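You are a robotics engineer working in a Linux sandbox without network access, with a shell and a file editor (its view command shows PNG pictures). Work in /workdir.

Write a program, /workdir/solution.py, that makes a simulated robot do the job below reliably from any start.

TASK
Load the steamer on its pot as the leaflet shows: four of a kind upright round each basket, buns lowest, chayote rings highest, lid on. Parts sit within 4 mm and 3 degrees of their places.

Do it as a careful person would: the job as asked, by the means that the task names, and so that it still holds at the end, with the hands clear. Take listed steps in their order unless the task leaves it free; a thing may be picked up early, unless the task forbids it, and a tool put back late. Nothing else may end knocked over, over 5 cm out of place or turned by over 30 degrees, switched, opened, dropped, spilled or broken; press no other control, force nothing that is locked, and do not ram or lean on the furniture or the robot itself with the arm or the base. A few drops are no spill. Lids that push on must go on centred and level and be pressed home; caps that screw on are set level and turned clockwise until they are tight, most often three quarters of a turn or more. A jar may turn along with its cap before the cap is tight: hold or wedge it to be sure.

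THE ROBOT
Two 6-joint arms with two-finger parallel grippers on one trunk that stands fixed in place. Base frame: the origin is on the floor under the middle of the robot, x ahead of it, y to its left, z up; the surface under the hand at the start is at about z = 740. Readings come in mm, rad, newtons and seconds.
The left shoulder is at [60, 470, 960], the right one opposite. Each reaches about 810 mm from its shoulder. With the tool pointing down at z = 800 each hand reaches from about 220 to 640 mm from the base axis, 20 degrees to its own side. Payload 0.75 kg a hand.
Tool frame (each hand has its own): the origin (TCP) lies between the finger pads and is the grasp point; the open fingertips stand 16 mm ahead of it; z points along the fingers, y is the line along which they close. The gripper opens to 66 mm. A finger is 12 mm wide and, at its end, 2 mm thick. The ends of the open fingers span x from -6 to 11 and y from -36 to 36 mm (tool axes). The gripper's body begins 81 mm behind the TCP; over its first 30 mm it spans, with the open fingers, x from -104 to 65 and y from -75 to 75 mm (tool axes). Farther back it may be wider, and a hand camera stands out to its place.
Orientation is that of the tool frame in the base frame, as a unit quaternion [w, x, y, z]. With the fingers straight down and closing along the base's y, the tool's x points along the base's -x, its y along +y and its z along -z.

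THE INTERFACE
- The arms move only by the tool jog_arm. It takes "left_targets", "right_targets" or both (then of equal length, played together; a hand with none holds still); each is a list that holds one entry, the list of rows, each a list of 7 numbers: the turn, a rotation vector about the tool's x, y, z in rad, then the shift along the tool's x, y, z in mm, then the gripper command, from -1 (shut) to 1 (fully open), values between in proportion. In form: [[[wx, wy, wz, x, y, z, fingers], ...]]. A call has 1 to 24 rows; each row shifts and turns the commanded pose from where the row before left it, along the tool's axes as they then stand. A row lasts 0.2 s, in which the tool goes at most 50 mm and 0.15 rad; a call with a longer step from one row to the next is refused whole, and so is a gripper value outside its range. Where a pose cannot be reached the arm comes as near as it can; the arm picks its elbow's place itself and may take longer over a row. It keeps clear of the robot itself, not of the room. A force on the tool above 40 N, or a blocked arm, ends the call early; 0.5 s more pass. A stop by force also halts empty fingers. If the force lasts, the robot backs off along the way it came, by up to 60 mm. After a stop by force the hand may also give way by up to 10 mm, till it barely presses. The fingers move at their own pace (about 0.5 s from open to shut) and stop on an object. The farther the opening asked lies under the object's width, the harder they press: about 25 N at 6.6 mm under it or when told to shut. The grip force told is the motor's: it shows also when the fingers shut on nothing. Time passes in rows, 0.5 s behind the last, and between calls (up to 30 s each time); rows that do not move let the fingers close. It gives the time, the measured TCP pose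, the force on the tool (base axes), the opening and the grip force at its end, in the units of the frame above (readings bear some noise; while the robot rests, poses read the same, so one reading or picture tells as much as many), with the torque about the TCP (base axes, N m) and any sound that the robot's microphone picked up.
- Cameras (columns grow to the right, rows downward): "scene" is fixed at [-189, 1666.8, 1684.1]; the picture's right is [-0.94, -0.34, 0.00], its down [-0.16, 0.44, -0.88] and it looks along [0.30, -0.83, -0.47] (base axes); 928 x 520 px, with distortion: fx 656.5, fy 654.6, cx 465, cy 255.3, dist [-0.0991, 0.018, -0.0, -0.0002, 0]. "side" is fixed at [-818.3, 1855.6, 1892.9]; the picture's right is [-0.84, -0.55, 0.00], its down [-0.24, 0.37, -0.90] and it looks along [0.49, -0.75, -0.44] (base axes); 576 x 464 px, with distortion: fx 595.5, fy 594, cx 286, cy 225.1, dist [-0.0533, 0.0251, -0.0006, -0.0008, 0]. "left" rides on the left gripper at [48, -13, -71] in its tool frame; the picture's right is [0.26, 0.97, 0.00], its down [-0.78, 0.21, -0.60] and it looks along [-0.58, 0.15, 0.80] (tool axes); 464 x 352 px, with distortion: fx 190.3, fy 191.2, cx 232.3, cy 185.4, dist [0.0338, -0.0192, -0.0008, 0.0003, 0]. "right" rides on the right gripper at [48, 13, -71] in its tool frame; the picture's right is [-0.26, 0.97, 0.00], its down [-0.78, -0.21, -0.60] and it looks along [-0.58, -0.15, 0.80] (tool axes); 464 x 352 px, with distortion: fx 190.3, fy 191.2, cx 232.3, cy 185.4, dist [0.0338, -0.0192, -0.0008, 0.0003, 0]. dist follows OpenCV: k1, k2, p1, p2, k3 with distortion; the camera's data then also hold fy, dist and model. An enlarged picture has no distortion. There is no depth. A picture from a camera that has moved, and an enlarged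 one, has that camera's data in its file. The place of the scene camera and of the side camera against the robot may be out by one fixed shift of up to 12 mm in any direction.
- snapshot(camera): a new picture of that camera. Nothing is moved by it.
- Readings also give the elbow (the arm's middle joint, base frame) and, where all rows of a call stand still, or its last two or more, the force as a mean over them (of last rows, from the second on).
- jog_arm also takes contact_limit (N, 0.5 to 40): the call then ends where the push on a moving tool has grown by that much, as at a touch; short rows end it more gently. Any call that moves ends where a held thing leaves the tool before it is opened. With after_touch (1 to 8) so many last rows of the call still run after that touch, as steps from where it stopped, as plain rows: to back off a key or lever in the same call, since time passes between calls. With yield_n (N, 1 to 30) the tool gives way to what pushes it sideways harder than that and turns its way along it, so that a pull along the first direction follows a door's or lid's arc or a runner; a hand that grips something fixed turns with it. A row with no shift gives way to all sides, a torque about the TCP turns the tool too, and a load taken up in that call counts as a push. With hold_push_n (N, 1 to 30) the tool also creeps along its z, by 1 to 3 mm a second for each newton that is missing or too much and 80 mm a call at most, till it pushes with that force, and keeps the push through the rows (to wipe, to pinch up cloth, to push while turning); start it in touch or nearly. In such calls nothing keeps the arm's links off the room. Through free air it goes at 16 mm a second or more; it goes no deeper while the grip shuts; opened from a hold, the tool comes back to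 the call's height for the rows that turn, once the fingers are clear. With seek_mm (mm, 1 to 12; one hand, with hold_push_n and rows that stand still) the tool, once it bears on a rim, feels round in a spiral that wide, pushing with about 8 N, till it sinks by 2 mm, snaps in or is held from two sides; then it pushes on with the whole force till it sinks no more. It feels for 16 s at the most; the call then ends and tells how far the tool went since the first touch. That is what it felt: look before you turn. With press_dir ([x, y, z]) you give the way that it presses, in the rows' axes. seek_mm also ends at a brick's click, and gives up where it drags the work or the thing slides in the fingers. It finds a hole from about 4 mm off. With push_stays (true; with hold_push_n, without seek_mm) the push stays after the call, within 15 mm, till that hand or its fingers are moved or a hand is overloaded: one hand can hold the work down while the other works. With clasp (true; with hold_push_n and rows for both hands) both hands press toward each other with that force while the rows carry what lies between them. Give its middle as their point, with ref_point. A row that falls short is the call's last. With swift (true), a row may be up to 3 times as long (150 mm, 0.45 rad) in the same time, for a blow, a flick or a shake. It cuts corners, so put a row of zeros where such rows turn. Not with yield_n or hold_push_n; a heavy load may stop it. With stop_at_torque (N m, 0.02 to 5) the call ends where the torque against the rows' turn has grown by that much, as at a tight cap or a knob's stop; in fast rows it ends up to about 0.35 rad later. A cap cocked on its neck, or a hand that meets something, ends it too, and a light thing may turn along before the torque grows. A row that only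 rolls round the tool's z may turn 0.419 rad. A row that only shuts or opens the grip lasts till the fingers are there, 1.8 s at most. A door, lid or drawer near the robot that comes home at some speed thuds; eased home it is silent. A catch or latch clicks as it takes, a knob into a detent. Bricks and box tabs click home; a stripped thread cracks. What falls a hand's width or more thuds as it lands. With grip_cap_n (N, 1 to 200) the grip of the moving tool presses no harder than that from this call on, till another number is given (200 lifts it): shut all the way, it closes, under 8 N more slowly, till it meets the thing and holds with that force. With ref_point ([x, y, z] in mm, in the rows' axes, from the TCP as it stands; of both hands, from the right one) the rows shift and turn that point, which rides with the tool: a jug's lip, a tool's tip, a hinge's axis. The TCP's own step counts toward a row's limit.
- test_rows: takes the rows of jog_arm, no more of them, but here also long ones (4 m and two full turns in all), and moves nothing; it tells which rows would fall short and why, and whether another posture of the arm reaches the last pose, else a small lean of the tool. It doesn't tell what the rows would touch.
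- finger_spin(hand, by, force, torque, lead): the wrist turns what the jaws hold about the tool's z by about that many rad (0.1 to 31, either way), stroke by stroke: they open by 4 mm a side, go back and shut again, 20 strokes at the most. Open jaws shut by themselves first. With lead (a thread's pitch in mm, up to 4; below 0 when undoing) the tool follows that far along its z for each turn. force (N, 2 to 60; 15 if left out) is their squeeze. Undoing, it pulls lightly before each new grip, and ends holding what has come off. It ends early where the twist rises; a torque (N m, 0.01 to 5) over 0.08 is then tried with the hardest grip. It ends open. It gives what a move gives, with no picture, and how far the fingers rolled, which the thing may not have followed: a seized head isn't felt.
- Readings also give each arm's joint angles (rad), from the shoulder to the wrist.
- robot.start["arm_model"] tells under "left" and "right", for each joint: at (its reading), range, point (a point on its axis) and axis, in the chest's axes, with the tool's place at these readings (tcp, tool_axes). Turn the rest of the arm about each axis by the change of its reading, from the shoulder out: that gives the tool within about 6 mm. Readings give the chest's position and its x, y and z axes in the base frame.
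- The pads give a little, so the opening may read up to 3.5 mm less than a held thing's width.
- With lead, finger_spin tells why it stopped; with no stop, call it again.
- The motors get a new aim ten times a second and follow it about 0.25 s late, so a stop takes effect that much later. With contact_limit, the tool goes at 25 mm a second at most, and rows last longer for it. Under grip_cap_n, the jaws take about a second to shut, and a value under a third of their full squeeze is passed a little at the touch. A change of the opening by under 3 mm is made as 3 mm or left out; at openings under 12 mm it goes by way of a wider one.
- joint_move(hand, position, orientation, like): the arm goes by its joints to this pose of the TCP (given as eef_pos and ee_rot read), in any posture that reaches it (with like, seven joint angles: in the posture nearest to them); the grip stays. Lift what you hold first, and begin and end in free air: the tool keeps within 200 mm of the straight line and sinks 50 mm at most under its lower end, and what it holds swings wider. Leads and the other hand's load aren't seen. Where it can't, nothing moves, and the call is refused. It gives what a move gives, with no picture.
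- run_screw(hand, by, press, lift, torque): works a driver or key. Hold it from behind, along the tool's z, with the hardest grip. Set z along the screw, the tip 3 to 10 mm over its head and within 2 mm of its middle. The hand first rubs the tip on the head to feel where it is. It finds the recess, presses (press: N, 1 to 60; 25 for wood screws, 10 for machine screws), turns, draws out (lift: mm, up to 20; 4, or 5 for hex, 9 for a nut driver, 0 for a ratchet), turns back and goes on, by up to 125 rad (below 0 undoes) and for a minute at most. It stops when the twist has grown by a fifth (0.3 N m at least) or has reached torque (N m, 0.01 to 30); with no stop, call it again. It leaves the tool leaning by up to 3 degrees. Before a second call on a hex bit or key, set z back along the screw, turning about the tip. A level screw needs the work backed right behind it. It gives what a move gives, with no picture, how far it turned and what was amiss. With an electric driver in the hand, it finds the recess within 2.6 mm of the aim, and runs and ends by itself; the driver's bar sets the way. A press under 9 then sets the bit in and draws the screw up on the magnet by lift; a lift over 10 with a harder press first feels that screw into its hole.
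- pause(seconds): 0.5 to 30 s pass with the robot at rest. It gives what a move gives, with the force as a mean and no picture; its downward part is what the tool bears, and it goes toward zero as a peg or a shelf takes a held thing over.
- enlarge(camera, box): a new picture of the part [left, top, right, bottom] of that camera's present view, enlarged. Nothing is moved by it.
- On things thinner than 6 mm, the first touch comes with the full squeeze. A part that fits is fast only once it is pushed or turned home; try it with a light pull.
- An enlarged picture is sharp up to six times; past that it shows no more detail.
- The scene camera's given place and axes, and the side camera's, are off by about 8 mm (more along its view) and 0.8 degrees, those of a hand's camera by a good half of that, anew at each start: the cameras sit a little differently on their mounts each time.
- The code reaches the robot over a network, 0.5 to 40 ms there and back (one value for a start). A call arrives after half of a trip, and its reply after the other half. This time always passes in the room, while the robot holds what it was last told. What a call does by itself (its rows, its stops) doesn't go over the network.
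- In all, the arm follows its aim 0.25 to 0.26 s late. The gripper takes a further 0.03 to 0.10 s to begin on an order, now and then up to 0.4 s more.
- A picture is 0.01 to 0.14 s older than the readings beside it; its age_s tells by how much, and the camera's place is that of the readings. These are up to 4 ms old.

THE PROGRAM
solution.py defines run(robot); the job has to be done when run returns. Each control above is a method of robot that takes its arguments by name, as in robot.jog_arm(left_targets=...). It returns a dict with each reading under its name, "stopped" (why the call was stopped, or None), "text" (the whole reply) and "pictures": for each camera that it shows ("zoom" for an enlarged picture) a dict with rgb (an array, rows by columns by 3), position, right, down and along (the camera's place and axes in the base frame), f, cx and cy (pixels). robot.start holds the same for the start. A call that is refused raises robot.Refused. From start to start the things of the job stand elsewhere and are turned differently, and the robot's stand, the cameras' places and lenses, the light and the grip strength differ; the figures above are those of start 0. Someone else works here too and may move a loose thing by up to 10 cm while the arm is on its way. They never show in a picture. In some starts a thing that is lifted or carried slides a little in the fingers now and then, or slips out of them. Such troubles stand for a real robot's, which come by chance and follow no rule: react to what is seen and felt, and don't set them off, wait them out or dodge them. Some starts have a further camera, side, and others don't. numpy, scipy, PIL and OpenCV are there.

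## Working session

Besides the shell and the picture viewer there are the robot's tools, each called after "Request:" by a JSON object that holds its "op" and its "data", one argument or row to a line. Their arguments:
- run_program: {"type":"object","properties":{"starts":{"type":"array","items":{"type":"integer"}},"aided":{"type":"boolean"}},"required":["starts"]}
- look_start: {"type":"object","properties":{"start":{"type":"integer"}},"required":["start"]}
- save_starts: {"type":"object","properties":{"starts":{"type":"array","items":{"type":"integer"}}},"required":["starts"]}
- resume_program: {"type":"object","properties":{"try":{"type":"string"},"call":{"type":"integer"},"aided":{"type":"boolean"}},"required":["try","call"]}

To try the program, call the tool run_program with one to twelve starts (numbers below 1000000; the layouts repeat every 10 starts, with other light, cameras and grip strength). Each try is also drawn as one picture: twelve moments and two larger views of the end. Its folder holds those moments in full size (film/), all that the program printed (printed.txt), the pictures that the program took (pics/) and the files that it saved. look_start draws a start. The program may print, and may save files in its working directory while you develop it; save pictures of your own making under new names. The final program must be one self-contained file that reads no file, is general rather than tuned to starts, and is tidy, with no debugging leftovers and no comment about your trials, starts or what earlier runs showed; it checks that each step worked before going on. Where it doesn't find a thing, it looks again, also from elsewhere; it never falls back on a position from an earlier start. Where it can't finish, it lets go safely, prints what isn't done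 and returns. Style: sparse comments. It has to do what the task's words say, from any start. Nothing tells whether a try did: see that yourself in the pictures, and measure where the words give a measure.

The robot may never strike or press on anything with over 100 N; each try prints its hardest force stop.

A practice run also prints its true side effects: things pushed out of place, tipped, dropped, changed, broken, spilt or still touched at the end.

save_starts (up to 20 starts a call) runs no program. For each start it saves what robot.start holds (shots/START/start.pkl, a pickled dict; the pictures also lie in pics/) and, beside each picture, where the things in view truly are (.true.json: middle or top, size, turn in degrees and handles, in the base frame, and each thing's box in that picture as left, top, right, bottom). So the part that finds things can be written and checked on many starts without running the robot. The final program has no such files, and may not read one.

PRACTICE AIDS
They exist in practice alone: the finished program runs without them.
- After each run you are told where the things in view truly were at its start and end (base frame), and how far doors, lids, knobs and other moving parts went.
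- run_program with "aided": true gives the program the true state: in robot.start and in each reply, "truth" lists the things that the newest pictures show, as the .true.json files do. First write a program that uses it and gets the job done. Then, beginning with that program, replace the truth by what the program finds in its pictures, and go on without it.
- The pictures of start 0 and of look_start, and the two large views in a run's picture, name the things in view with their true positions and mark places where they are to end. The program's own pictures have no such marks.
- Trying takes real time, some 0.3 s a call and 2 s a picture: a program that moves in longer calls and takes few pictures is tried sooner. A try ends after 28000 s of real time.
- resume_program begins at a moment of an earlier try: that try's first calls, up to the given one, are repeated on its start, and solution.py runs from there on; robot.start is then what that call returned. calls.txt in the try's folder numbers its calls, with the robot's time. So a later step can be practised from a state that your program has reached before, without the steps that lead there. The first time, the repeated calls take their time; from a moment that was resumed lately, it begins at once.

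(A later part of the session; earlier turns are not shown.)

View /workdir/v/a.png

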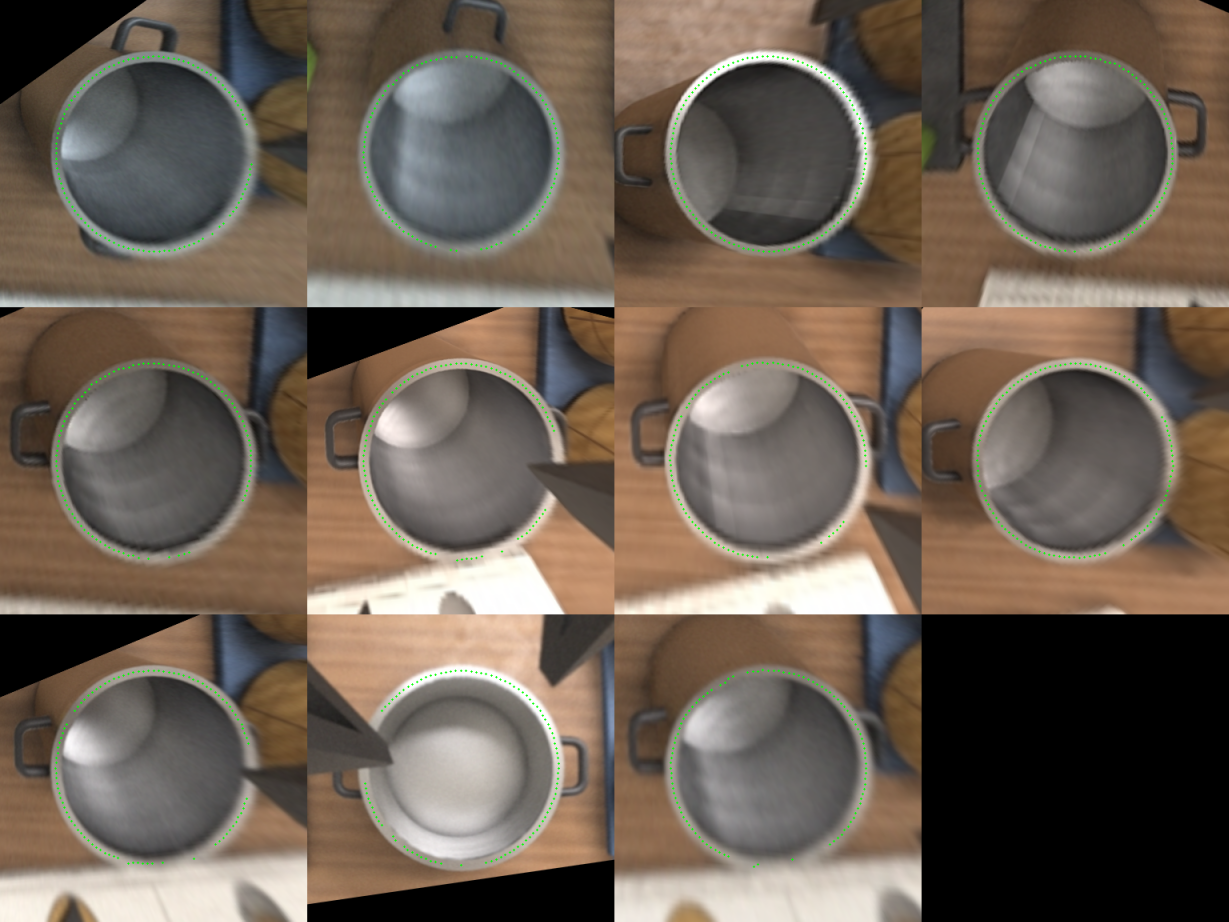

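```bash
cd /workdir; ls; ls src dev runs v | head -120; wc -l src/*.py dev/*.py
```

```text
__pycache__
dev
mosaic.py
pics
rect.py
runs
shots
solution.py
src
start0
tab.py
v
dev:
an1.py
an2.py
an3.py
an4.py
base0.py
build.sh
exp0.py
exp1.py
exp2.py
kin0.py
load.py
rim0.py
spy.py
truepose.py

runs:
002_start1
003_start0
004_start0
005_start0
006_start0
007_start0
007_start11
007_start24
007_start35
008_start0
008_start17
008_start21
009_start10
009_start11
009_start3
009_start6
010_start10
011_start0
011_start1

src:
a_geo.py
b_view.py
d_calib.py
e_arm.py

v:
a.png
b.png
mosaic.png
rect.png
scenes.png
  200 src/a_geo.py
  195 src/b_view.py
   68 src/d_calib.py
  222 src/e_arm.py
   22 dev/an1.py
   14 dev/an2.py
   50 dev/an3.py
   40 dev/an4.py
   16 dev/base0.py
   26 dev/exp0.py
   46 dev/exp1.py
   21 dev/exp2.py
   22 dev/kin0.py
   39 dev/load.py
   31 dev/rim0.py
   21 dev/spy.py
   50 dev/truepose.py
 1083 total
```

```bash
cd /workdir; cat src/a_geo.py
```

```text
"""Load a dim sum steamer: three baskets on the pot, four pieces of food in each, lid on top.

Lengths are in mm and angles in rad. All things are found with the hand cameras.
"""
import itertools
from dataclasses import dataclass, field

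import cv2
import numpy as np
from scipy.ndimage import gaussian_filter1d
from scipy.optimize import least_squares
from scipy.signal import fftconvolve
from scipy.spatial.transform import Rotation

TABLE, MAT = 740.0, 750.0
POT_RIM = 810.0
POT_BAND, BASKET_BAND = (77.0, 69.0), (75.0, 70.0)
BASKET_HEIGHT, BASKET_PITCH, BASKET_DEPTH = 56.0, 48.0, 42.0
SLOT_RADIUS = 37.0

SHOULDER = {'left': np.array([60.0, 470.0, 960.0]), 'right': np.array([60.0, -470.0, 960.0])}
UPPER_ARM, FOREARM, HAND = np.array([59.55, 0.0, 300.0]), 300.0, 199.75
ELBOW_STRAIGHT = np.arctan2(UPPER_ARM[0], UPPER_ARM[2])
JOINT_LOW = np.array([-1.9, -1.2, ELBOW_STRAIGHT + 0.28, -1.6, 0.25, -2.85])
JOINT_HIGH = np.array([1.9, 1.13, 2.7, 1.6, 2.08, 2.85])
FINGERTIP = np.array([4.5, 0.0, 16.0])
UP = np.array([0.0, 0.0, 1.0])


class Trouble(Exception):
    """A step could not be done."""


# ---------------------------------------------------------------- geometry

def norm(v):
    return np.linalg.norm(v, axis=-1)


def unit(v):
    return v / norm(v)[..., None]


def wrap(angle, period=2 * np.pi):
    return (angle + period / 2) % period - period / 2


def heading(angle):
    return np.stack([np.cos(angle), np.sin(angle), np.zeros_like(angle)], -1)


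def bearing(v):
    return np.arctan2(v[..., 1], v[..., 0])


def at_height(p, z):
    return np.array([p[0], p[1], z])


def apply(R, v):
    return (R @ np.asarray(v)[..., None])[..., 0]


def turn(vector):
    return Rotation.from_rotvec(vector).as_matrix()


def turn_vector(R):
    return Rotation.from_matrix(R).as_rotvec()


def about(k, angle):
    c, s = np.cos(angle), np.sin(angle)
    R = np.zeros(np.shape(angle) + (3, 3))
    i, j = (k + 1) % 3, (k + 2) % 3
    R[..., k, k], R[..., i, i], R[..., j, j], R[..., j, i], R[..., i, j] = 1, c, c, s, -s
    return R


def tool_axes(yaw, lean=0.0):
    """Fingers down, then leant so that they point toward the heading yaw."""
    return about(2, yaw) @ about(1, np.pi - lean)


def tilt_of(axis):
    return np.arccos(np.clip(axis[2], -1, 1))


def grid(*axes):
    return [a.ravel() for a in np.meshgrid(*axes, indexing='ij')]


def degrees(start, stop, step):
    return np.radians(np.arange(start, stop + step / 2, step))


def chain(q):
    """TCP, tool axes, elbow and wrist, measured from the shoulder."""
    upper = about(2, q[..., 0]) @ about(1, q[..., 1])
    fore = upper @ about(1, q[..., 2])
    R = fore @ about(2, q[..., 3]) @ about(1, q[..., 4]) @ about(2, q[..., 5])
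    elbow = upper @ UPPER_ARM
    wrist = elbow + FOREARM * fore[..., 2]
    return wrist + HAND * R[..., 2], R, elbow, wrist


def solve_chain(p, R):
    """Joint angles for a TCP measured from the shoulder; out of reach, the elbow comes out straight."""
    w = p - HAND * R[..., 2]
    upper = norm(UPPER_ARM)
    bend = np.arccos(np.clip((norm(w) ** 2 - upper ** 2 - FOREARM ** 2) / (2 * upper * FOREARM), -1, 1))
    pan, elbow = bearing(w), bend + ELBOW_STRAIGHT
    lift = (np.arctan2(norm(w[..., :2]), w[..., 2]) - ELBOW_STRAIGHT
            - np.arctan2(FOREARM * np.sin(bend), upper + FOREARM * np.cos(bend)))
    M = np.swapaxes(about(2, pan) @ about(1, lift + elbow), -1, -2) @ R
    return np.stack([pan, lift, elbow, np.arctan2(M[..., 1, 2], M[..., 0, 2]),
                     np.arccos(np.clip(M[..., 2, 2], -1, 1)), np.arctan2(M[..., 2, 1], -M[..., 2, 0])], -1)


def gravity_torques(q):
    _, R, elbow, wrist = chain(q)
    pitch = heading(q[..., 0] + np.pi / 2)
    fore = (wrist - elbow) / FOREARM
    hand = wrist + R @ np.array([-8.0, 0.0, 90.0])
    levers = [(0.8 * elbow / 2 + 0.7 * (elbow + wrist) / 2 + 0.8 * hand, pitch),
              (0.7 * (wrist - elbow) / 2 + 0.8 * (hand - elbow), pitch),
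              (0.8 * (hand - wrist), fore),
              (0.8 * (hand - wrist), unit(np.cross(fore, R[..., 2]) + 1e-9))]
    torques = np.zeros(q.shape)
    for j, (lever, axis) in enumerate(levers, 1):
        torques[..., j] = (np.cross(lever, -UP) * axis).sum(-1) * 0.00981
    return torques


def joint_margin(q):
    return np.minimum(q - JOINT_LOW, JOINT_HIGH - q).min(-1)


def gripper_points(width):
    """Points on the fingers and on the gripper's body, in tool axes."""
    s = np.arange(0.0, 67.0, 3.0)
    inner, outer = width / 2 + 0 * s, width / 2 + 2 + np.minimum(0.47 * s, 29)
    front, back = 9.3 + 0.316 * s, -0.3 - 0.42 * s
    fingers = [np.c_[x, side * y, 16 - s] for side in (-1, 1)
               for x, y in ((front, inner), (front, outer), (back, inner), (back, outer), ((front + back) / 2, outer))]
    boxes = [((-22, 22), np.linspace(-76, 76, 7), (-62, -81, -105)),
             ((40, 66), (-24, 0, 24), (-60, -85)),
             ((-125, -100, -60), (-36, 0, 36), (-81, -110, -140)),
             ((-35, 35), (-35, 35), (-120, -160, -200, -230))]
    return np.concatenate(fingers), np.concatenate([np.stack(grid(*box), -1) for box in boxes]).astype(float)


class ArmModel:
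    """Where the hand and its camera truly are, given the joint readings."""

    # base shift, base tilt, joint offsets, give of joints 1 to 4 per N m, camera shift, camera turn
    SPREAD = np.r_[8, 8, 20, 0.006, 0.006, [0.015] * 3, [0.05] * 3, 0.0015, 0.0015, 0.004, 0.004, [4] * 3, [0.006] * 3]

    def __init__(self, side, mount_at, mount_axes):
        self.shoulder, self.mount_at, self.mount_axes = SHOULDER[side], mount_at, mount_axes
        self.set(np.zeros(len(self.SPREAD)))

    def set(self, errors):
        self.errors = errors
        e = errors * self.SPREAD
        self.base, self.base_axes = self.shoulder + e[:3], turn([e[3], e[4], 0])
        self.offsets, self.give = e[5:11], np.r_[0, e[11:15], 0]
        self.camera_at, self.camera_axes = self.mount_at + e[15:18], turn(e[18:21]) @ self.mount_axes

    def pose(self, q, torques=None):
        p, R = chain(q + self.offsets + self.give * (gravity_torques(q) if torques is None else torques))[:2]
        return self.base + p @ self.base_axes.T, self.base_axes @ R

    def camera(self, q, torques=None):
        p, R = self.pose(q, torques)
        return p + R @ self.camera_at, R @ self.camera_axes

    def joints(self, p, R):
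        q = solve_chain((p - self.base) @ self.base_axes, self.base_axes.T @ R)
        straight = q[..., 2] <= ELBOW_STRAIGHT
        q = q - self.offsets - self.give * gravity_torques(q - self.offsets)
        q[..., 2] = np.where(straight, 0.0, q[..., 2])
        return q

    def joints_of_picture(self, picture):
        R = np.stack([picture['right'], picture['down'], picture['along']], 1) @ self.mount_axes.T
        R = Rotation.from_matrix(R).as_matrix()
        return solve_chain(np.asarray(picture['position']) - R @ self.mount_at - self.shoulder, R)


def read_pose(reply, side):
    w, x, y, z = reply[side + '_ee_rot']
    return np.array(reply[side + '_eef_pos'], float), Rotation.from_quat([x, y, z, w]).as_matrix()


def model_from_start(start, side):
    p, R = read_pose(start, side)
    picture = start['pictures'][side]
    axes = Rotation.from_matrix(np.stack([picture['right'], picture['down'], picture['along']], 1)).as_matrix()
    return ArmModel(side, R.T @ (picture['position'] - p), R.T @ axes)
```

```bash
cd /workdir; cat src/b_view.py src/d_calib.py
```

```text
# ---------------------------------------------------------------- pictures

def sample(image, pixels):
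    shape = pixels.shape[:-1]
    u = np.nan_to_num(pixels).clip(-9e3, 9e3).astype(np.float32).reshape(shape[0], -1, 2)
    values = cv2.remap(image, u[..., 0], u[..., 1], cv2.INTER_LINEAR, borderMode=cv2.BORDER_CONSTANT)
    return values.reshape(shape + image.shape[2:])


def blur(image, sigma):
    return cv2.GaussianBlur(image.astype(np.float32), (0, 0), sigma)


def circle(centre, radius, count=120, axis=UP):
    across = unit(np.cross([0.0, 1.0, 0.0], axis))
    angle = np.linspace(0, 2 * np.pi, count, endpoint=False)[:, None]
    return centre + radius * (np.cos(angle) * across + np.sin(angle) * np.cross(axis, across))


class View:
    """An undistorted picture of a hand camera, placed by the arm's model."""

    def __init__(self, model, picture, width):
        self.model, self.width = model, width
        self.q = model.joints_of_picture(picture)
        self.focal = np.array([picture['f'], picture.get('fy', picture['f'])])
        self.middle = np.array([picture['cx'], picture['cy']])
        K = np.array([[self.focal[0], 0, self.middle[0]], [0, self.focal[1], self.middle[1]], [0, 0, 1]])
        self.size = picture['rgb'].shape[1::-1]
        maps = cv2.initUndistortRectifyMap(K, np.array(picture.get('dist', np.zeros(5))), None, K, self.size, cv2.CV_32FC1)
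        self.rgb = cv2.remap(picture['rgb'], *maps, cv2.INTER_CUBIC, borderMode=cv2.BORDER_REPLICATE).astype(np.float32)
        self.inside = (maps[0] > 1) & (maps[0] < self.size[0] - 2) & (maps[1] > 1) & (maps[1] < self.size[1] - 2)
        self.hue, self.saturation, self.value = cv2.split(cv2.cvtColor(self.rgb / 255, cv2.COLOR_RGB2HSV))
        self.place()

    def place(self, margin=2.0):
        self.at, self.axes = self.model.camera(self.q)
        self.tcp, self.tool = self.model.pose(self.q)
        hidden = np.zeros(self.size[::-1], np.uint8)
        s = np.array([-margin, 20, 40, 55, 72])
        for side in (-1, 1):
            points = [np.c_[x, side * y, 16 - s] for x in (9.3 + 0.316 * s + margin, -0.3 - 0.42 * s - margin)
                      for y in (self.width / 2 - margin + 0 * s, self.width / 2 + 2 + margin + np.minimum(0.47 * s, 29))]
            outline = self.project(self.tcp + np.concatenate(points) @ self.tool.T).clip(-3e3, 3e3)
            cv2.fillConvexPoly(hidden, cv2.convexHull(outline.round().astype(np.int32)), 1)
        self.free = (self.inside & (hidden == 0)).astype(np.float32)

    def project(self, points):
        local = (points - self.at) @ self.axes
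        return local[..., :2] / np.maximum(local[..., 2:], 1.0) * self.focal + self.middle

    def local_rays(self, pixels):
        flat = (np.asarray(pixels) - self.middle) / self.focal
        return np.concatenate([flat, np.ones_like(flat[..., :1])], -1)

    def rays(self, pixels):
        return self.local_rays(pixels) @ self.axes.T

    def on_plane(self, pixels, z):
        rays = self.rays(pixels)
        return self.at + rays * ((z - self.at[2]) / np.minimum(rays[..., 2], -1e-3))[..., None]

    def sees(self, points):
        return sample(self.free, self.project(points)) > 0.99

    def plan_view(self, centre, half, step):
        """The level square round a point: its points, their pixels and where they are in sight."""
        offsets = np.arange(-half, half + step / 2, step)
        points = centre + np.stack([*np.meshgrid(offsets, offsets, indexing='ij'), np.zeros((len(offsets),) * 2)], -1)
        pixels = self.project(points)
        steep = self.at[2] - centre[2] > 0.42 * norm(points - self.at)
        return points, pixels, (sample(self.free, pixels) > 0.99) & steep

    def bamboo(self):
        return (self.hue > 27) & (self.hue < 58) & (self.saturation > 0.3) & (self.value > 0.25)


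# ---------------------------------------------------------------- rims

@dataclass
class RimSighting:
    view: View
    centre: np.ndarray
    radius: float
    rays: np.ndarray
    weights: np.ndarray
    share: float


def rim_edges(view, centre, axis, band, reach):
    """Rays to the middle of a rim's top face, sought within reach pixels of where it should be."""
    points = [circle(centre, radius, axis=axis) for radius in band]
    outer, inner = (view.project(p) for p in points)
    along = np.roll(outer, -1, 0) - np.roll(outer, 1, 0)
    normals = unit(along[:, ::-1] * [1, -1] + 1e-9)
    normals *= np.sign(((outer - inner) * normals).sum(1))[:, None]
    seen = view.sees(points[0]) & view.sees(points[1])
    if seen.sum() < 12:
        return None
    outer, inner, normals, points = outer[seen], inner[seen], normals[seen], [p[seen] for p in points]
    steps = np.arange(-reach - 2, reach + 2.01, 0.25)
    slopes = [4 * gaussian_filter1d(sample(view.rgb, edge[:, None] + steps[:, None] * normals[:, None]), 2.5, axis=1, order=1)
              for edge in (outer, inner)]
    strengths = [norm(slope) / 1.7 for slope in slopes]
    if band == BASKET_BAND:
        strengths[1] = np.maximum(slopes[1][..., :2].mean(2), 0)
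    both = np.sqrt(strengths[0] * strengths[1]) * (np.abs(steps) <= reach)
    near = np.abs(np.arange(len(steps)) - both.argmax(1)[:, None]) <= 6
    rows, shifts, heights = np.arange(len(outer)), [], []
    for strength in strengths:
        k = np.where(near, strength, -1).argmax(1).clip(1, len(steps) - 2)
        a, b, c = strength[rows, k - 1], strength[rows, k], strength[rows, k + 1]
        shifts.append(steps[k] + 0.125 * np.clip((a - c) / (a - 2 * b + c - 1e-9), -4, 4))
        heights.append(b)
    middle = view.project((points[0] + points[1]) / 2) + np.mean(shifts, 0)[:, None] * normals
    per_mm = ((outer - inner) * normals).sum(1) / (band[0] - band[1])
    contrast = np.sqrt(heights[0] * heights[1])
    good = (contrast > 2.5) & (np.min(heights, 0) > 0.8)
    return view.local_rays(middle[good]), (np.minimum(per_mm, 2.0) * np.minimum(contrast / 8, 1))[good], seen.sum()


def rim_misses(at, rays, centre, axis, radius):
    reach = (centre - at) @ axis / (rays @ axis)
    return norm(at + rays * reach[:, None] - centre) - radius


def tilted(x):
    return np.array([x[0], x[1], np.sqrt(1 - min(x[0] ** 2 + x[1] ** 2, 0.9))])


def fit_rim(views, centre, band, loose=(10, 10, 10, 0.05, 0.05), reaches=(7, 4, 2, 1.5), axis=UP):
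    """Middle and axis of a rim near a guess, with what each view shows of it."""
    guess = np.r_[centre, axis[:2]]
    x = guess.copy()
    for reach in reaches:
        found = [(view, rim_edges(view, x[:3], tilted(x[3:]), band, reach)) for view in views]
        found = [(view, *edges) for view, edges in found if edges and len(edges[0]) > 10]
        if not found:
            return None

        def misses(x):
            return [rim_misses(view.at, rays @ view.axes.T, x[:3], tilted(x[3:]), np.mean(band)) * weights
                    for view, rays, weights, _ in found]

        x = least_squares(lambda x: np.concatenate(misses(x) + [0.5 * (x - guess) / loose]), x, loss='cauchy',
                          f_scale=max(reach / 4, 0.5), x_scale=[1, 1, 1, 0.02, 0.02], max_nfev=15).x
    sightings = []
    for (view, rays, weights, tried), miss in zip(found, misses(x)):
        good = np.abs(miss) < 0.6
        sightings.append(RimSighting(view, x[:3], np.mean(band), rays[good], weights[good], good.sum() / tried))
    return x[:3], tilted(x[3:]), sightings


def peaks(score, floor, apart):
    score = score.copy()
    for _ in range(6):
        i, j = np.unravel_index(score.argmax(), score.shape)
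        if score[i, j] < floor:
            return
        yield i, j
        score[max(i - apart, 0):i + apart, max(j - apart, 0):j + apart] = -np.inf


def find_rims(view, band, centre, half, unsure):
    """Rims of one kind in a level square; unsure is the camera's possible error of aim."""
    step = 2.0
    points, pixels, seen = view.plan_view(centre, half, step)
    radius = np.hypot(*np.mgrid[-50:51, -50:51]) * step

    def mean_under(image, kernel, least):
        cover = fftconvolve(seen.astype(np.float32), kernel / kernel.sum(), 'same')
        return fftconvolve(image * seen, kernel / kernel.sum(), 'same') / np.maximum(cover, least)

    sizes = np.arange(-1, 1.01, 0.25) * unsure * 100 if unsure > 0.01 else [0.0]
    if band == BASKET_BAND:
        green = np.log(sample(view.rgb[..., 1], pixels) + 20)
        ridge = np.clip(blur(green, 0.8) - blur(green, 3), -0.04, 0.08) / 0.08 * sample(blur(view.bamboo(), 1), pixels)
        scores = [mean_under(ridge, 1.0 * (np.abs(radius - 72.5 - size) < 2.2), 0.7) for size in sizes]
    else:
        grey = sample(np.clip((0.36 - view.saturation) / 0.12, 0, 1), pixels)
        scores = [mean_under(grey, 1.0 * (np.abs(radius - 70 - size) < 6), 0.7)
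                  - 1.5 * mean_under(grey, 1.0 * (np.abs(radius - 86 - size) < 6), 0.3) for size in sizes]
    found = []
    for i, j in peaks(np.max(scores, 0), 0.2, 25):
        scale = 1 + sizes[np.argmax([score[i, j] for score in scores])] / 74
        loose = np.array([10, 10, 5, 0.01, 0.01]) + unsure * np.array([100, 100, 200, 1, 1])
        fit = fit_rim([view], view.at + (points[i, j] - view.at) / scale, band, loose, (6, 4, 3, 2, 1.5))
        if fit and fit[2][0].share > 0.65 and len(fit[2][0].rays) > 45:
            sighting = fit[2][0]
            sighting.centre = view.on_plane(view.project(fit[0]), centre[2])
            if all(norm(sighting.centre - other.centre) > 100 for other in found):
                found.append(sighting)
    return found


# ---------------------------------------------------------------- calibration

@dataclass(eq=False)
class Mark:
    """A thing that stands still and is seen in several views."""
    kind: str
    at: np.ndarray
    loose: tuple
    sightings: list = field(default_factory=list)


def enter_sighting(marks, kind, sighting, loose, gate):
    known = [mark for mark in marks if mark.kind == kind and norm(mark.at - sighting.centre) < gate]
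    if not known:
        marks.append(Mark(kind, sighting.centre, loose))
    min(known or marks[-1:], key=lambda mark: norm(mark.at - sighting.centre)).sightings.append(sighting)


def adjust(model, marks, finger_edges=None):
    """Fits the arm's errors and the marks' places to all sightings; gives the errors' covariance."""
    marks = [mark for mark in marks if mark.sightings]
    pairs = [(i, sighting) for i, mark in enumerate(marks) for sighting in mark.sightings]
    q = np.array([sighting.view.q for _, sighting in pairs])
    torques = gravity_torques(q)
    thinned = [slice(None, None, max(len(sighting.rays) // 30, 1)) for _, sighting in pairs]
    rays = np.concatenate([s.rays[part] for (_, s), part in zip(pairs, thinned)])
    weights = np.concatenate([s.weights[part] for (_, s), part in zip(pairs, thinned)])
    which = np.concatenate([np.full(len(s.rays[part]), k) for k, ((_, s), part) in enumerate(zip(pairs, thinned))])
    owner = np.array([i for i, _ in pairs])[which]
    radius = np.array([s.radius for _, s in pairs])[which]
    rim, count = radius > 0, len(model.SPREAD)
    places, loose = np.array([mark.at for mark in marks]), np.array([mark.loose for mark in marks], float)

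    def misses(x):
        model.set(x[:count])
        at, axes = model.camera(q, torques)
        ways, offsets = apply(axes[which], rays), (places + x[count:].reshape(-1, 3) * loose)[owner] - at[which]
        flat = ways[rim] * (offsets[rim, 2] / ways[rim, 2])[:, None] - offsets[rim]
        parts = [(norm(flat) - radius[rim]) * weights[rim] / 0.5,
                 (np.cross(unit(ways[~rim]), offsets[~rim]) * weights[~rim, None]).ravel()]
        return np.concatenate(parts + ([finger_edges(model)] if finger_edges else []))

    x = np.r_[model.errors, np.zeros(places.size)]
    for scale in (30.0, 8.0, 3.0, 1.5, 1.5):
        miss = misses(x)
        slopes = np.stack([(misses(x + step) - miss) / 1e-3 for step in 1e-3 * np.eye(len(x))], 1)
        trust = 1 / (1 + (miss / scale) ** 2)
        normal = slopes.T @ (slopes * trust[:, None]) + np.eye(len(x))
        x = x - np.linalg.solve(normal, slopes.T @ (trust * miss) + x)
    miss = misses(x)
    for mark, place, move in zip(marks, places, x[count:].reshape(-1, 3) * loose):
        mark.at = place + move
    return np.linalg.inv(normal)[:count, :count], np.median(np.abs(miss))


def uncertainty(model, covariance, q):
    """Standard errors of the camera's aim and of the TCP's height in a posture."""
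    errors, slopes = model.errors, []
    p, R = model.pose(q)
    for step in 1e-3 * np.eye(len(errors)):
        model.set(errors + step)
        moved, turned = model.pose(q)
        slopes.append(np.r_[turn_vector(turned @ R.T)[:2], (moved - p)[2]] / 1e-3)
    model.set(errors)
    variances = np.diag(np.array(slopes).T @ covariance @ np.array(slopes))
    return np.sqrt(variances[:2].sum()), np.sqrt(variances[2])
```

```bash
cd /workdir; cat src/e_arm.py; cat dev/load.py dev/spy.py dev/build.sh
```

```text
# ---------------------------------------------------------------- room and paths

@dataclass
class Post:
    """An upright cylinder with its top at top[2]; hollow down to floor if it has a bore."""
    top: np.ndarray
    radius: float
    bore: float = 0.0
    floor: float = 0.0


def clearance(points, posts, ground=TABLE):
    """Least distance to the posts and the ground, over the last axis of points but one."""
    x, y, z = points[..., 0], points[..., 1], points[..., 2]
    least = (z - ground).min(-1)
    for post in posts:
        r, above = np.hypot(x - post.top[0], y - post.top[1]), z - post.top[2]
        side = np.maximum(r - post.radius, post.bore - r) if post.bore else r - post.radius
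        gap = np.where((side > 0) & (above > 0), np.hypot(side, above), np.maximum(side, above))
        if post.bore:
            gap = np.minimum(gap, np.where(r < post.radius, z - post.floor, np.inf))
        least = np.minimum(least, gap.min(-1))
    return least


def carried(p, R, points):
    return p[..., None, :] + points @ np.swapaxes(R, -1, -2)


def to_stance(shoulder, p, R):
    """A pose as the wrist's reach, bearing and height and the hand's yaw, lean and roll."""
    wrist = p - HAND * R[:, 2] - shoulder
    yaw, lean = bearing(-R[:, 0]), np.arcsin(-R[2, 0])
    rest = tool_axes(yaw, lean).T @ R
    return np.array([norm(wrist[:2]), bearing(wrist), wrist[2], wrap(yaw - bearing(wrist)), lean,
                     np.arctan2(rest[2, 1], rest[1, 1])])


def from_stance(shoulder, s):
    R = tool_axes(s[..., 1] + s[..., 3], s[..., 4]) @ about(0, s[..., 5])
    return shoulder + s[..., :1] * heading(s[..., 1]) + s[..., 2:3] * UP + HAND * R[..., 2], R


def polyline(corners, count):
    corners = np.array(corners)
    steps = np.linspace(0, len(corners) - 1, count * (len(corners) - 1) + 1)
    return np.stack([np.interp(steps, np.arange(len(corners)), column) for column in corners.T], -1)


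# ---------------------------------------------------------------- arms

class Arm:
    """Moves one hand to true poses, making up for sag and friction in its joints."""

    def __init__(self, robot, side):
        self.robot, self.side = robot, side
        self.model = model_from_start(robot.start, side)
        self.shoulder = SHOULDER[side]
        self.fingers = 1.0
        self.load = np.zeros((0, 3))
        self.note(robot.start)
        self.aim = None

    def note(self, reply):
        signs = np.array([-1, 1, 1, -1, 1, -1]) if self.side == 'left' else 1
        q = np.array(reply[self.side + '_joint angles'])[[0, 1, 3, 4, 5, 6]] * signs
        p = chain(q)[0]
        slopes = (chain(q + 1e-4 * np.eye(6))[0] - p).T / 1e-4
        miss = reply[self.side + '_eef_pos'] - self.shoulder - p
        self.q = q + slopes.T @ np.linalg.solve(slopes @ slopes.T + 200 ** 2 * np.eye(3), miss)
        self.width = reply[self.side + '_gripper_width']
        self.reply = reply

    def pose(self):
        return self.model.pose(self.q)

    def reaches(self, p, R, margin=0.0):
        return joint_margin(self.model.joints(p, R)) > margin

    def lags(self, q):
        """How far the aim has to lead the joints to move them down and to move them up."""
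        t = gravity_torques(q)
        sag = (np.array([0, 1, 0, 0, 0, 0]) + np.array([0, 2.8, 3.2, 11, 8, 0]) * t) / 1000
        band = (np.array([5, 3.2, 7.5, 2, 2, 5]) + np.array([0, 1.3, 0, 0, 0, 0]) * np.abs(t)) / 1000
        return -sag - band, -sag + band

    def reset_aim(self):
        """Gives the arm a known aim where it stands; jogs only ever add to the last one."""
        self.aim = self.q + np.mean(self.lags(self.q), 0)
        self.aim[2] = max(self.aim[2], ELBOW_STRAIGHT + 0.15)
        p, R = chain(self.aim)[:2]
        x, y, z, w = Rotation.from_matrix(R).as_quat().tolist()
        self.note(self.robot.joint_move(hand=self.side, position=(p + self.shoulder).tolist(), orientation=[w, x, y, z]))

    def jog(self, aims, **options):
        rows, last = [], self.aim
        for aim in aims:
            parts = 1
            while True:
                p, R = chain(np.linspace(last, aim, parts + 1))[:2]
                back = np.swapaxes(R[:-1], 1, 2)
                turns, shifts = turn_vector(back @ R[1:]), apply(back, np.diff(p, axis=0))
                if norm(turns).max() < 0.147 and norm(shifts).max() < 49:
                    break
                parts += 1
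            rows += np.c_[turns, shifts, np.full(parts, self.fingers)].tolist()
            last = aim
        for i in range(0, len(rows), 24):
            self.note(self.robot.jog_arm(**{self.side + '_targets': [rows[i:i + 24]]}, **options))
            if self.reply['stopped']:
                self.aim = None
                raise Trouble(f'the {self.side} arm was stopped: {self.reply["stopped"]}')
        self.aim = last

    def follow(self, path):
        """Takes the joints through path, a row for each of its points."""
        if self.aim is None:
            self.reset_aim()
        low, high = self.lags(np.vstack([self.q, path]))
        play = np.clip((self.aim - self.q - low[0]) / (high[0] - low[0]), 0, 1)
        aims = []
        for i, step in enumerate(np.diff(np.vstack([self.q, path]), axis=0), 1):
            play = np.clip(play + step / 0.005, 0, 1)
            aims.append(path[i - 1] + low[i] + play * (high[i] - low[i]))
        self.jog(aims + aims[-1:])

    def glide(self, p, R, speed):
        """Follows close-set poses with a gentle start and stop; speed is a share of the fastest."""
        q = self.model.joints(p, R)
        q[0] = self.q
        if q[1:, 2].min() < ELBOW_STRAIGHT + 0.1 or np.abs(np.diff(q, axis=0)).max() > 0.6:
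            raise Trouble(f'the {self.side} arm cannot follow its path')
        turns = norm(turn_vector(np.swapaxes(R[:-1], 1, 2) @ R[1:]))
        costs = np.max([norm(np.diff(p, axis=0)) / 42, turns / 0.125, np.abs(np.diff(q, axis=0)).max(1) / 0.16], 0)
        clock = np.r_[0, np.cumsum(costs / speed + 1e-9)]
        pieces = int(np.ceil(clock[-1] / 19))
        count = int(np.ceil(clock[-1] / pieces)) + 2
        steps = np.minimum(np.minimum(np.arange(1, count + 1), np.arange(count, 0, -1)) / 3, 1)
        for piece in range(pieces):
            times = (piece + np.cumsum(steps) / steps.sum()) * clock[-1] / pieces
            self.follow(np.stack([np.interp(times, clock, joint) for joint in q.T], -1))

    def line(self, p, R, speed=0.3):
        p0, R0 = self.pose()
        share = np.linspace(0, 1, 21)[:, None]
        self.glide(p0 + share * (p - p0), R0 @ turn(share * turn_vector(R0.T @ R)), speed)

    def settle(self, goal, point, across=1.2, below=1.5, above=1.5, tries=8):
        """Nudges elbow and wrist, which stick least, until a point of the hand is at the goal."""
        for attempt in range(tries + 1):
            p, R = self.model.pose(self.q + np.vstack([np.zeros(6), 1e-4 * np.eye(6)]))
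            places = p + R @ point
            miss, slack = goal - places[0], 1 + 0.06 * attempt
            if norm(miss[:2]) < across * slack and -above * slack < miss[2] < below * slack or attempt == tries:
                return miss
            slopes = (places[1:] - places[0]).T / 1e-4
            step = np.zeros(6)
            if -0.7 * above < miss[2] < 0.7 * below:
                step[3:5] = np.linalg.lstsq(slopes[:2, 3:5], 0.7 * miss[:2], rcond=0.05)[0]
            else:
                step[2:5] = np.linalg.lstsq(slopes[:, 2:5], 0.7 * miss, rcond=0.05)[0]
            low, high = self.lags(self.q)
            lead = self.aim - self.q
            step += 0.5 * np.where(step > 0, np.maximum(high - lead, 0), np.minimum(low - lead, 0)) * (np.abs(step) > 1e-3)
            step[:2] = (np.clip(lead, 0.75 * low + 0.25 * high, 0.25 * low + 0.75 * high) - lead)[:2]
            self.jog([self.aim + step / 2, self.aim + step])

    def body(self, p, R, width=None):
        """Points on the hand, its load and the forearm."""
        fingers, housing = gripper_points(self.width if width is None else width)
        _, _, elbow, wrist = chain(self.model.joints(p, R))
        forearm = self.shoulder - 35 * UP + np.stack([wrist + share * (elbow - wrist) for share in (0.2, 0.4, 0.6)], -2)
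        return np.concatenate([carried(p, R, np.concatenate([fingers[::2], housing, self.load])), forearm], -2)

    def travel(self, p, R, posts, speed=1.0):
        """Goes to a pose, over or round the posts."""
        ends = [to_stance(self.shoulder, *pose) for pose in (self.pose(), (p, R))]

        def raised(stance, rise, back):
            height = min(stance[2] + rise, 340)
            reach = min(max(stance[0] - back, 250), np.sqrt(585 ** 2 - height ** 2))
            return np.r_[reach, stance[1], height, stance[3:]]

        top = max(ends[0][2], ends[1][2])
        routes = [ends] + [[ends[0], *(raised(end, top + rise - end[2], back) for end in ends), ends[1]]
                           for rise, back in sorted(itertools.product((0, 40, 80, 130, 190, 260), (0, 70, 160)), key=sum)]
        routes += [[ends[0], raised(ends[0], 0, back), *(raised(end, top + rise - end[2], back) for end in ends),
                    raised(ends[1], 0, back), ends[1]] for rise in (0, 80, 190) for back in (70, 160)]
        best = (-np.inf, None)
        for route in routes:
            path = from_stance(self.shoulder, polyline(route, 20))
            margins = joint_margin(self.model.joints(*path))
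            if margins.min() < min(margins[0], margins[-1], 0) - 0.08:
                continue
            gaps = clearance(self.body(*path), posts)
            gone = np.r_[0, np.cumsum(norm(np.diff(path[0], axis=0)))]
            wanted = np.minimum(25, np.minimum(gaps[0] + 0.1 * gone, gaps[-1] + 0.1 * (gone[-1] - gone)) - 2)
            best = max(best, ((gaps - wanted).min(), path), key=lambda found: found[0])
            if best[0] >= 0:
                break
        if best[0] < -8:
            raise Trouble(f'the {self.side} arm finds no free way')
        self.glide(*best[1], speed)

    def set_fingers(self, width, force=None):
        if self.aim is None:
            self.reset_aim()
        self.fingers = float(np.clip(width / 33 - 1, -1, 1))
        self.jog([self.aim], **({'grip_cap_n': force} if force else {}))

    def look(self):
        return View(self.model, self.robot.snapshot(camera=self.side)['pictures'][self.side], self.width)

    def viewpoints(self, target, distances, leans, sight=(-0.3, 0.0, 0.954)):
        """Reachable poses whose camera has the target at the given place in the picture."""
        spin, lean, distance = grid(degrees(-180, 165, 15), leans, distances)
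        R = tool_axes(bearing(target - self.shoulder) + spin, lean)
        p = target - apply(R, self.model.camera_at + distance[:, None] * np.array(sight))
        good = self.reaches(p, R, 0.05) & (p[:, 0] > 215)
        return p[good], R[good]
import glob,pickle,time,sys,json,os
def _src(upto='z'):
    return ''.join(open(f).read() for f in sorted(glob.glob('/workdir/src/?_*.py')) if os.path.basename(f)[0]<=upto)
exec(compile(_src(),'/tmp/all.py','exec'));open('/tmp/all.py','w').write(_src())
np.set_printoptions(precision=2,suppress=True,linewidth=200)
def sheet(ims,cols=4,name='a',scale=1):
    ims=[np.clip(i,0,255).astype(np.uint8) for i in ims];ims=[i if i.ndim==3 else np.dstack([i]*3) for i in ims]
    H=max(i.shape[0] for i in ims);W=max(i.shape[1] for i in ims)
    ims=[np.pad(i,((0,H-i.shape[0]),(0,W-i.shape[1]),(0,0))) for i in ims]
    while len(ims)%cols: ims.append(ims[0]*0)
    im=np.vstack([np.hstack(ims[i:i+cols]) for i in range(0,len(ims),cols)])
    if scale!=1: im=cv2.resize(im,None,fx=scale,fy=scale,interpolation=cv2.INTER_AREA if scale<1 else cv2.INTER_CUBIC)
    cv2.imwrite(f'/workdir/v/{name}.png',im[...,::-1])
def dots(im,u,col=(0,255,0),r=0,k=1):
    for p in np.reshape(u,(-1,2)):
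        if np.abs(p).max()<5000: cv2.circle(im,(int(round((p[0]+.5)*k-.5)),int(round((p[1]+.5)*k-.5))),r,col,-1)
def start_of(s): return pickle.load(open(f'/workdir/shots/{s}/start.pkl','rb'))
def truth_of(s):
    th={}
    for f in glob.glob(f'/workdir/shots/{s}/pics/*.true.json'):
        for t in json.load(open(f))['things']: th[(t['name'],tuple(t['centre']))]=t
    return list(th.values())
def spy(run):
    d=pickle.load(open(glob.glob(f'/workdir/runs/{run}/spy.pkl')[0],'rb'));return d
def pic_of(entry):
    p=list(entry[2]['pictures'].values())[0];return {**p,'rgb':cv2.imdecode(p['rgb'],1)}
def aims_of(d,side):
    out=[];p=R=None
    for n,(name,k,r) in enumerate(d['log']):
        if name=='joint_move' and k['hand']==side:
            w,x,y,z=k['orientation'];p=np.array(k['position']);R=Rotation.from_quat([x,y,z,w]).as_matrix();A=[solve_chain(p-SHOULDER[side],R)]
        elif name=='jog_arm' and side+'_targets' in k:
            A=[]
            for row in k[side+'_targets'][0]:
                p=p+R@row[3:6];R=R@turn(row[:3]);A.append(solve_chain(p-SHOULDER[side],R))
        elif name=='pause' and p is not None: A=[solve_chain(p-SHOULDER[side],R)]
        else: continue
        pp,RR=read_pose(r,side);out.append((n,np.array(A),solve_chain(pp-SHOULDER[side],RR),r))
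    return out


import pickle as _pk, time as _tm
np.set_printoptions(precision=1, suppress=True, linewidth=200)
class Spy:
    def __init__(s, robot):
        s.r = robot; s.start = robot.start; s.Refused = robot.Refused; s.log = []; s.notes = []; s.truth = {}; s.t = 0
    def __getattr__(s, name):
        f = getattr(s.r, name)
        def call(**k):
            try: r = f(**k)
            except s.r.Refused as e:
                print('REFUSED', name, e); s.log.append((name, k, str(e))); raise
            keep = {a: b for a, b in r.items() if a not in ('text', 'pictures')}
            keep['pictures'] = {c: {**p, 'rgb': cv2.imencode('.png', p['rgb'])[1]} for c, p in r.get('pictures', {}).items()}
            if r.get('stopped'): keep['text'] = r['text']
            s.t = r.get('t', s.t); s.log.append((name, k, keep)); s.last = r
            return r
        return call
    def save(s):
        _pk.dump(dict(start={k: v for k, v in s.start.items() if k != 'text'}, log=s.log, notes=s.notes), open('spy.pkl', 'wb'))
#!/bin/bash
cd /workdir; cat src/?_*.py > solution.py; for f in "$@"; do cat dev/$f.py >> solution.py; done; python3 -m py_compile solution.py && wc -l solution.py
```

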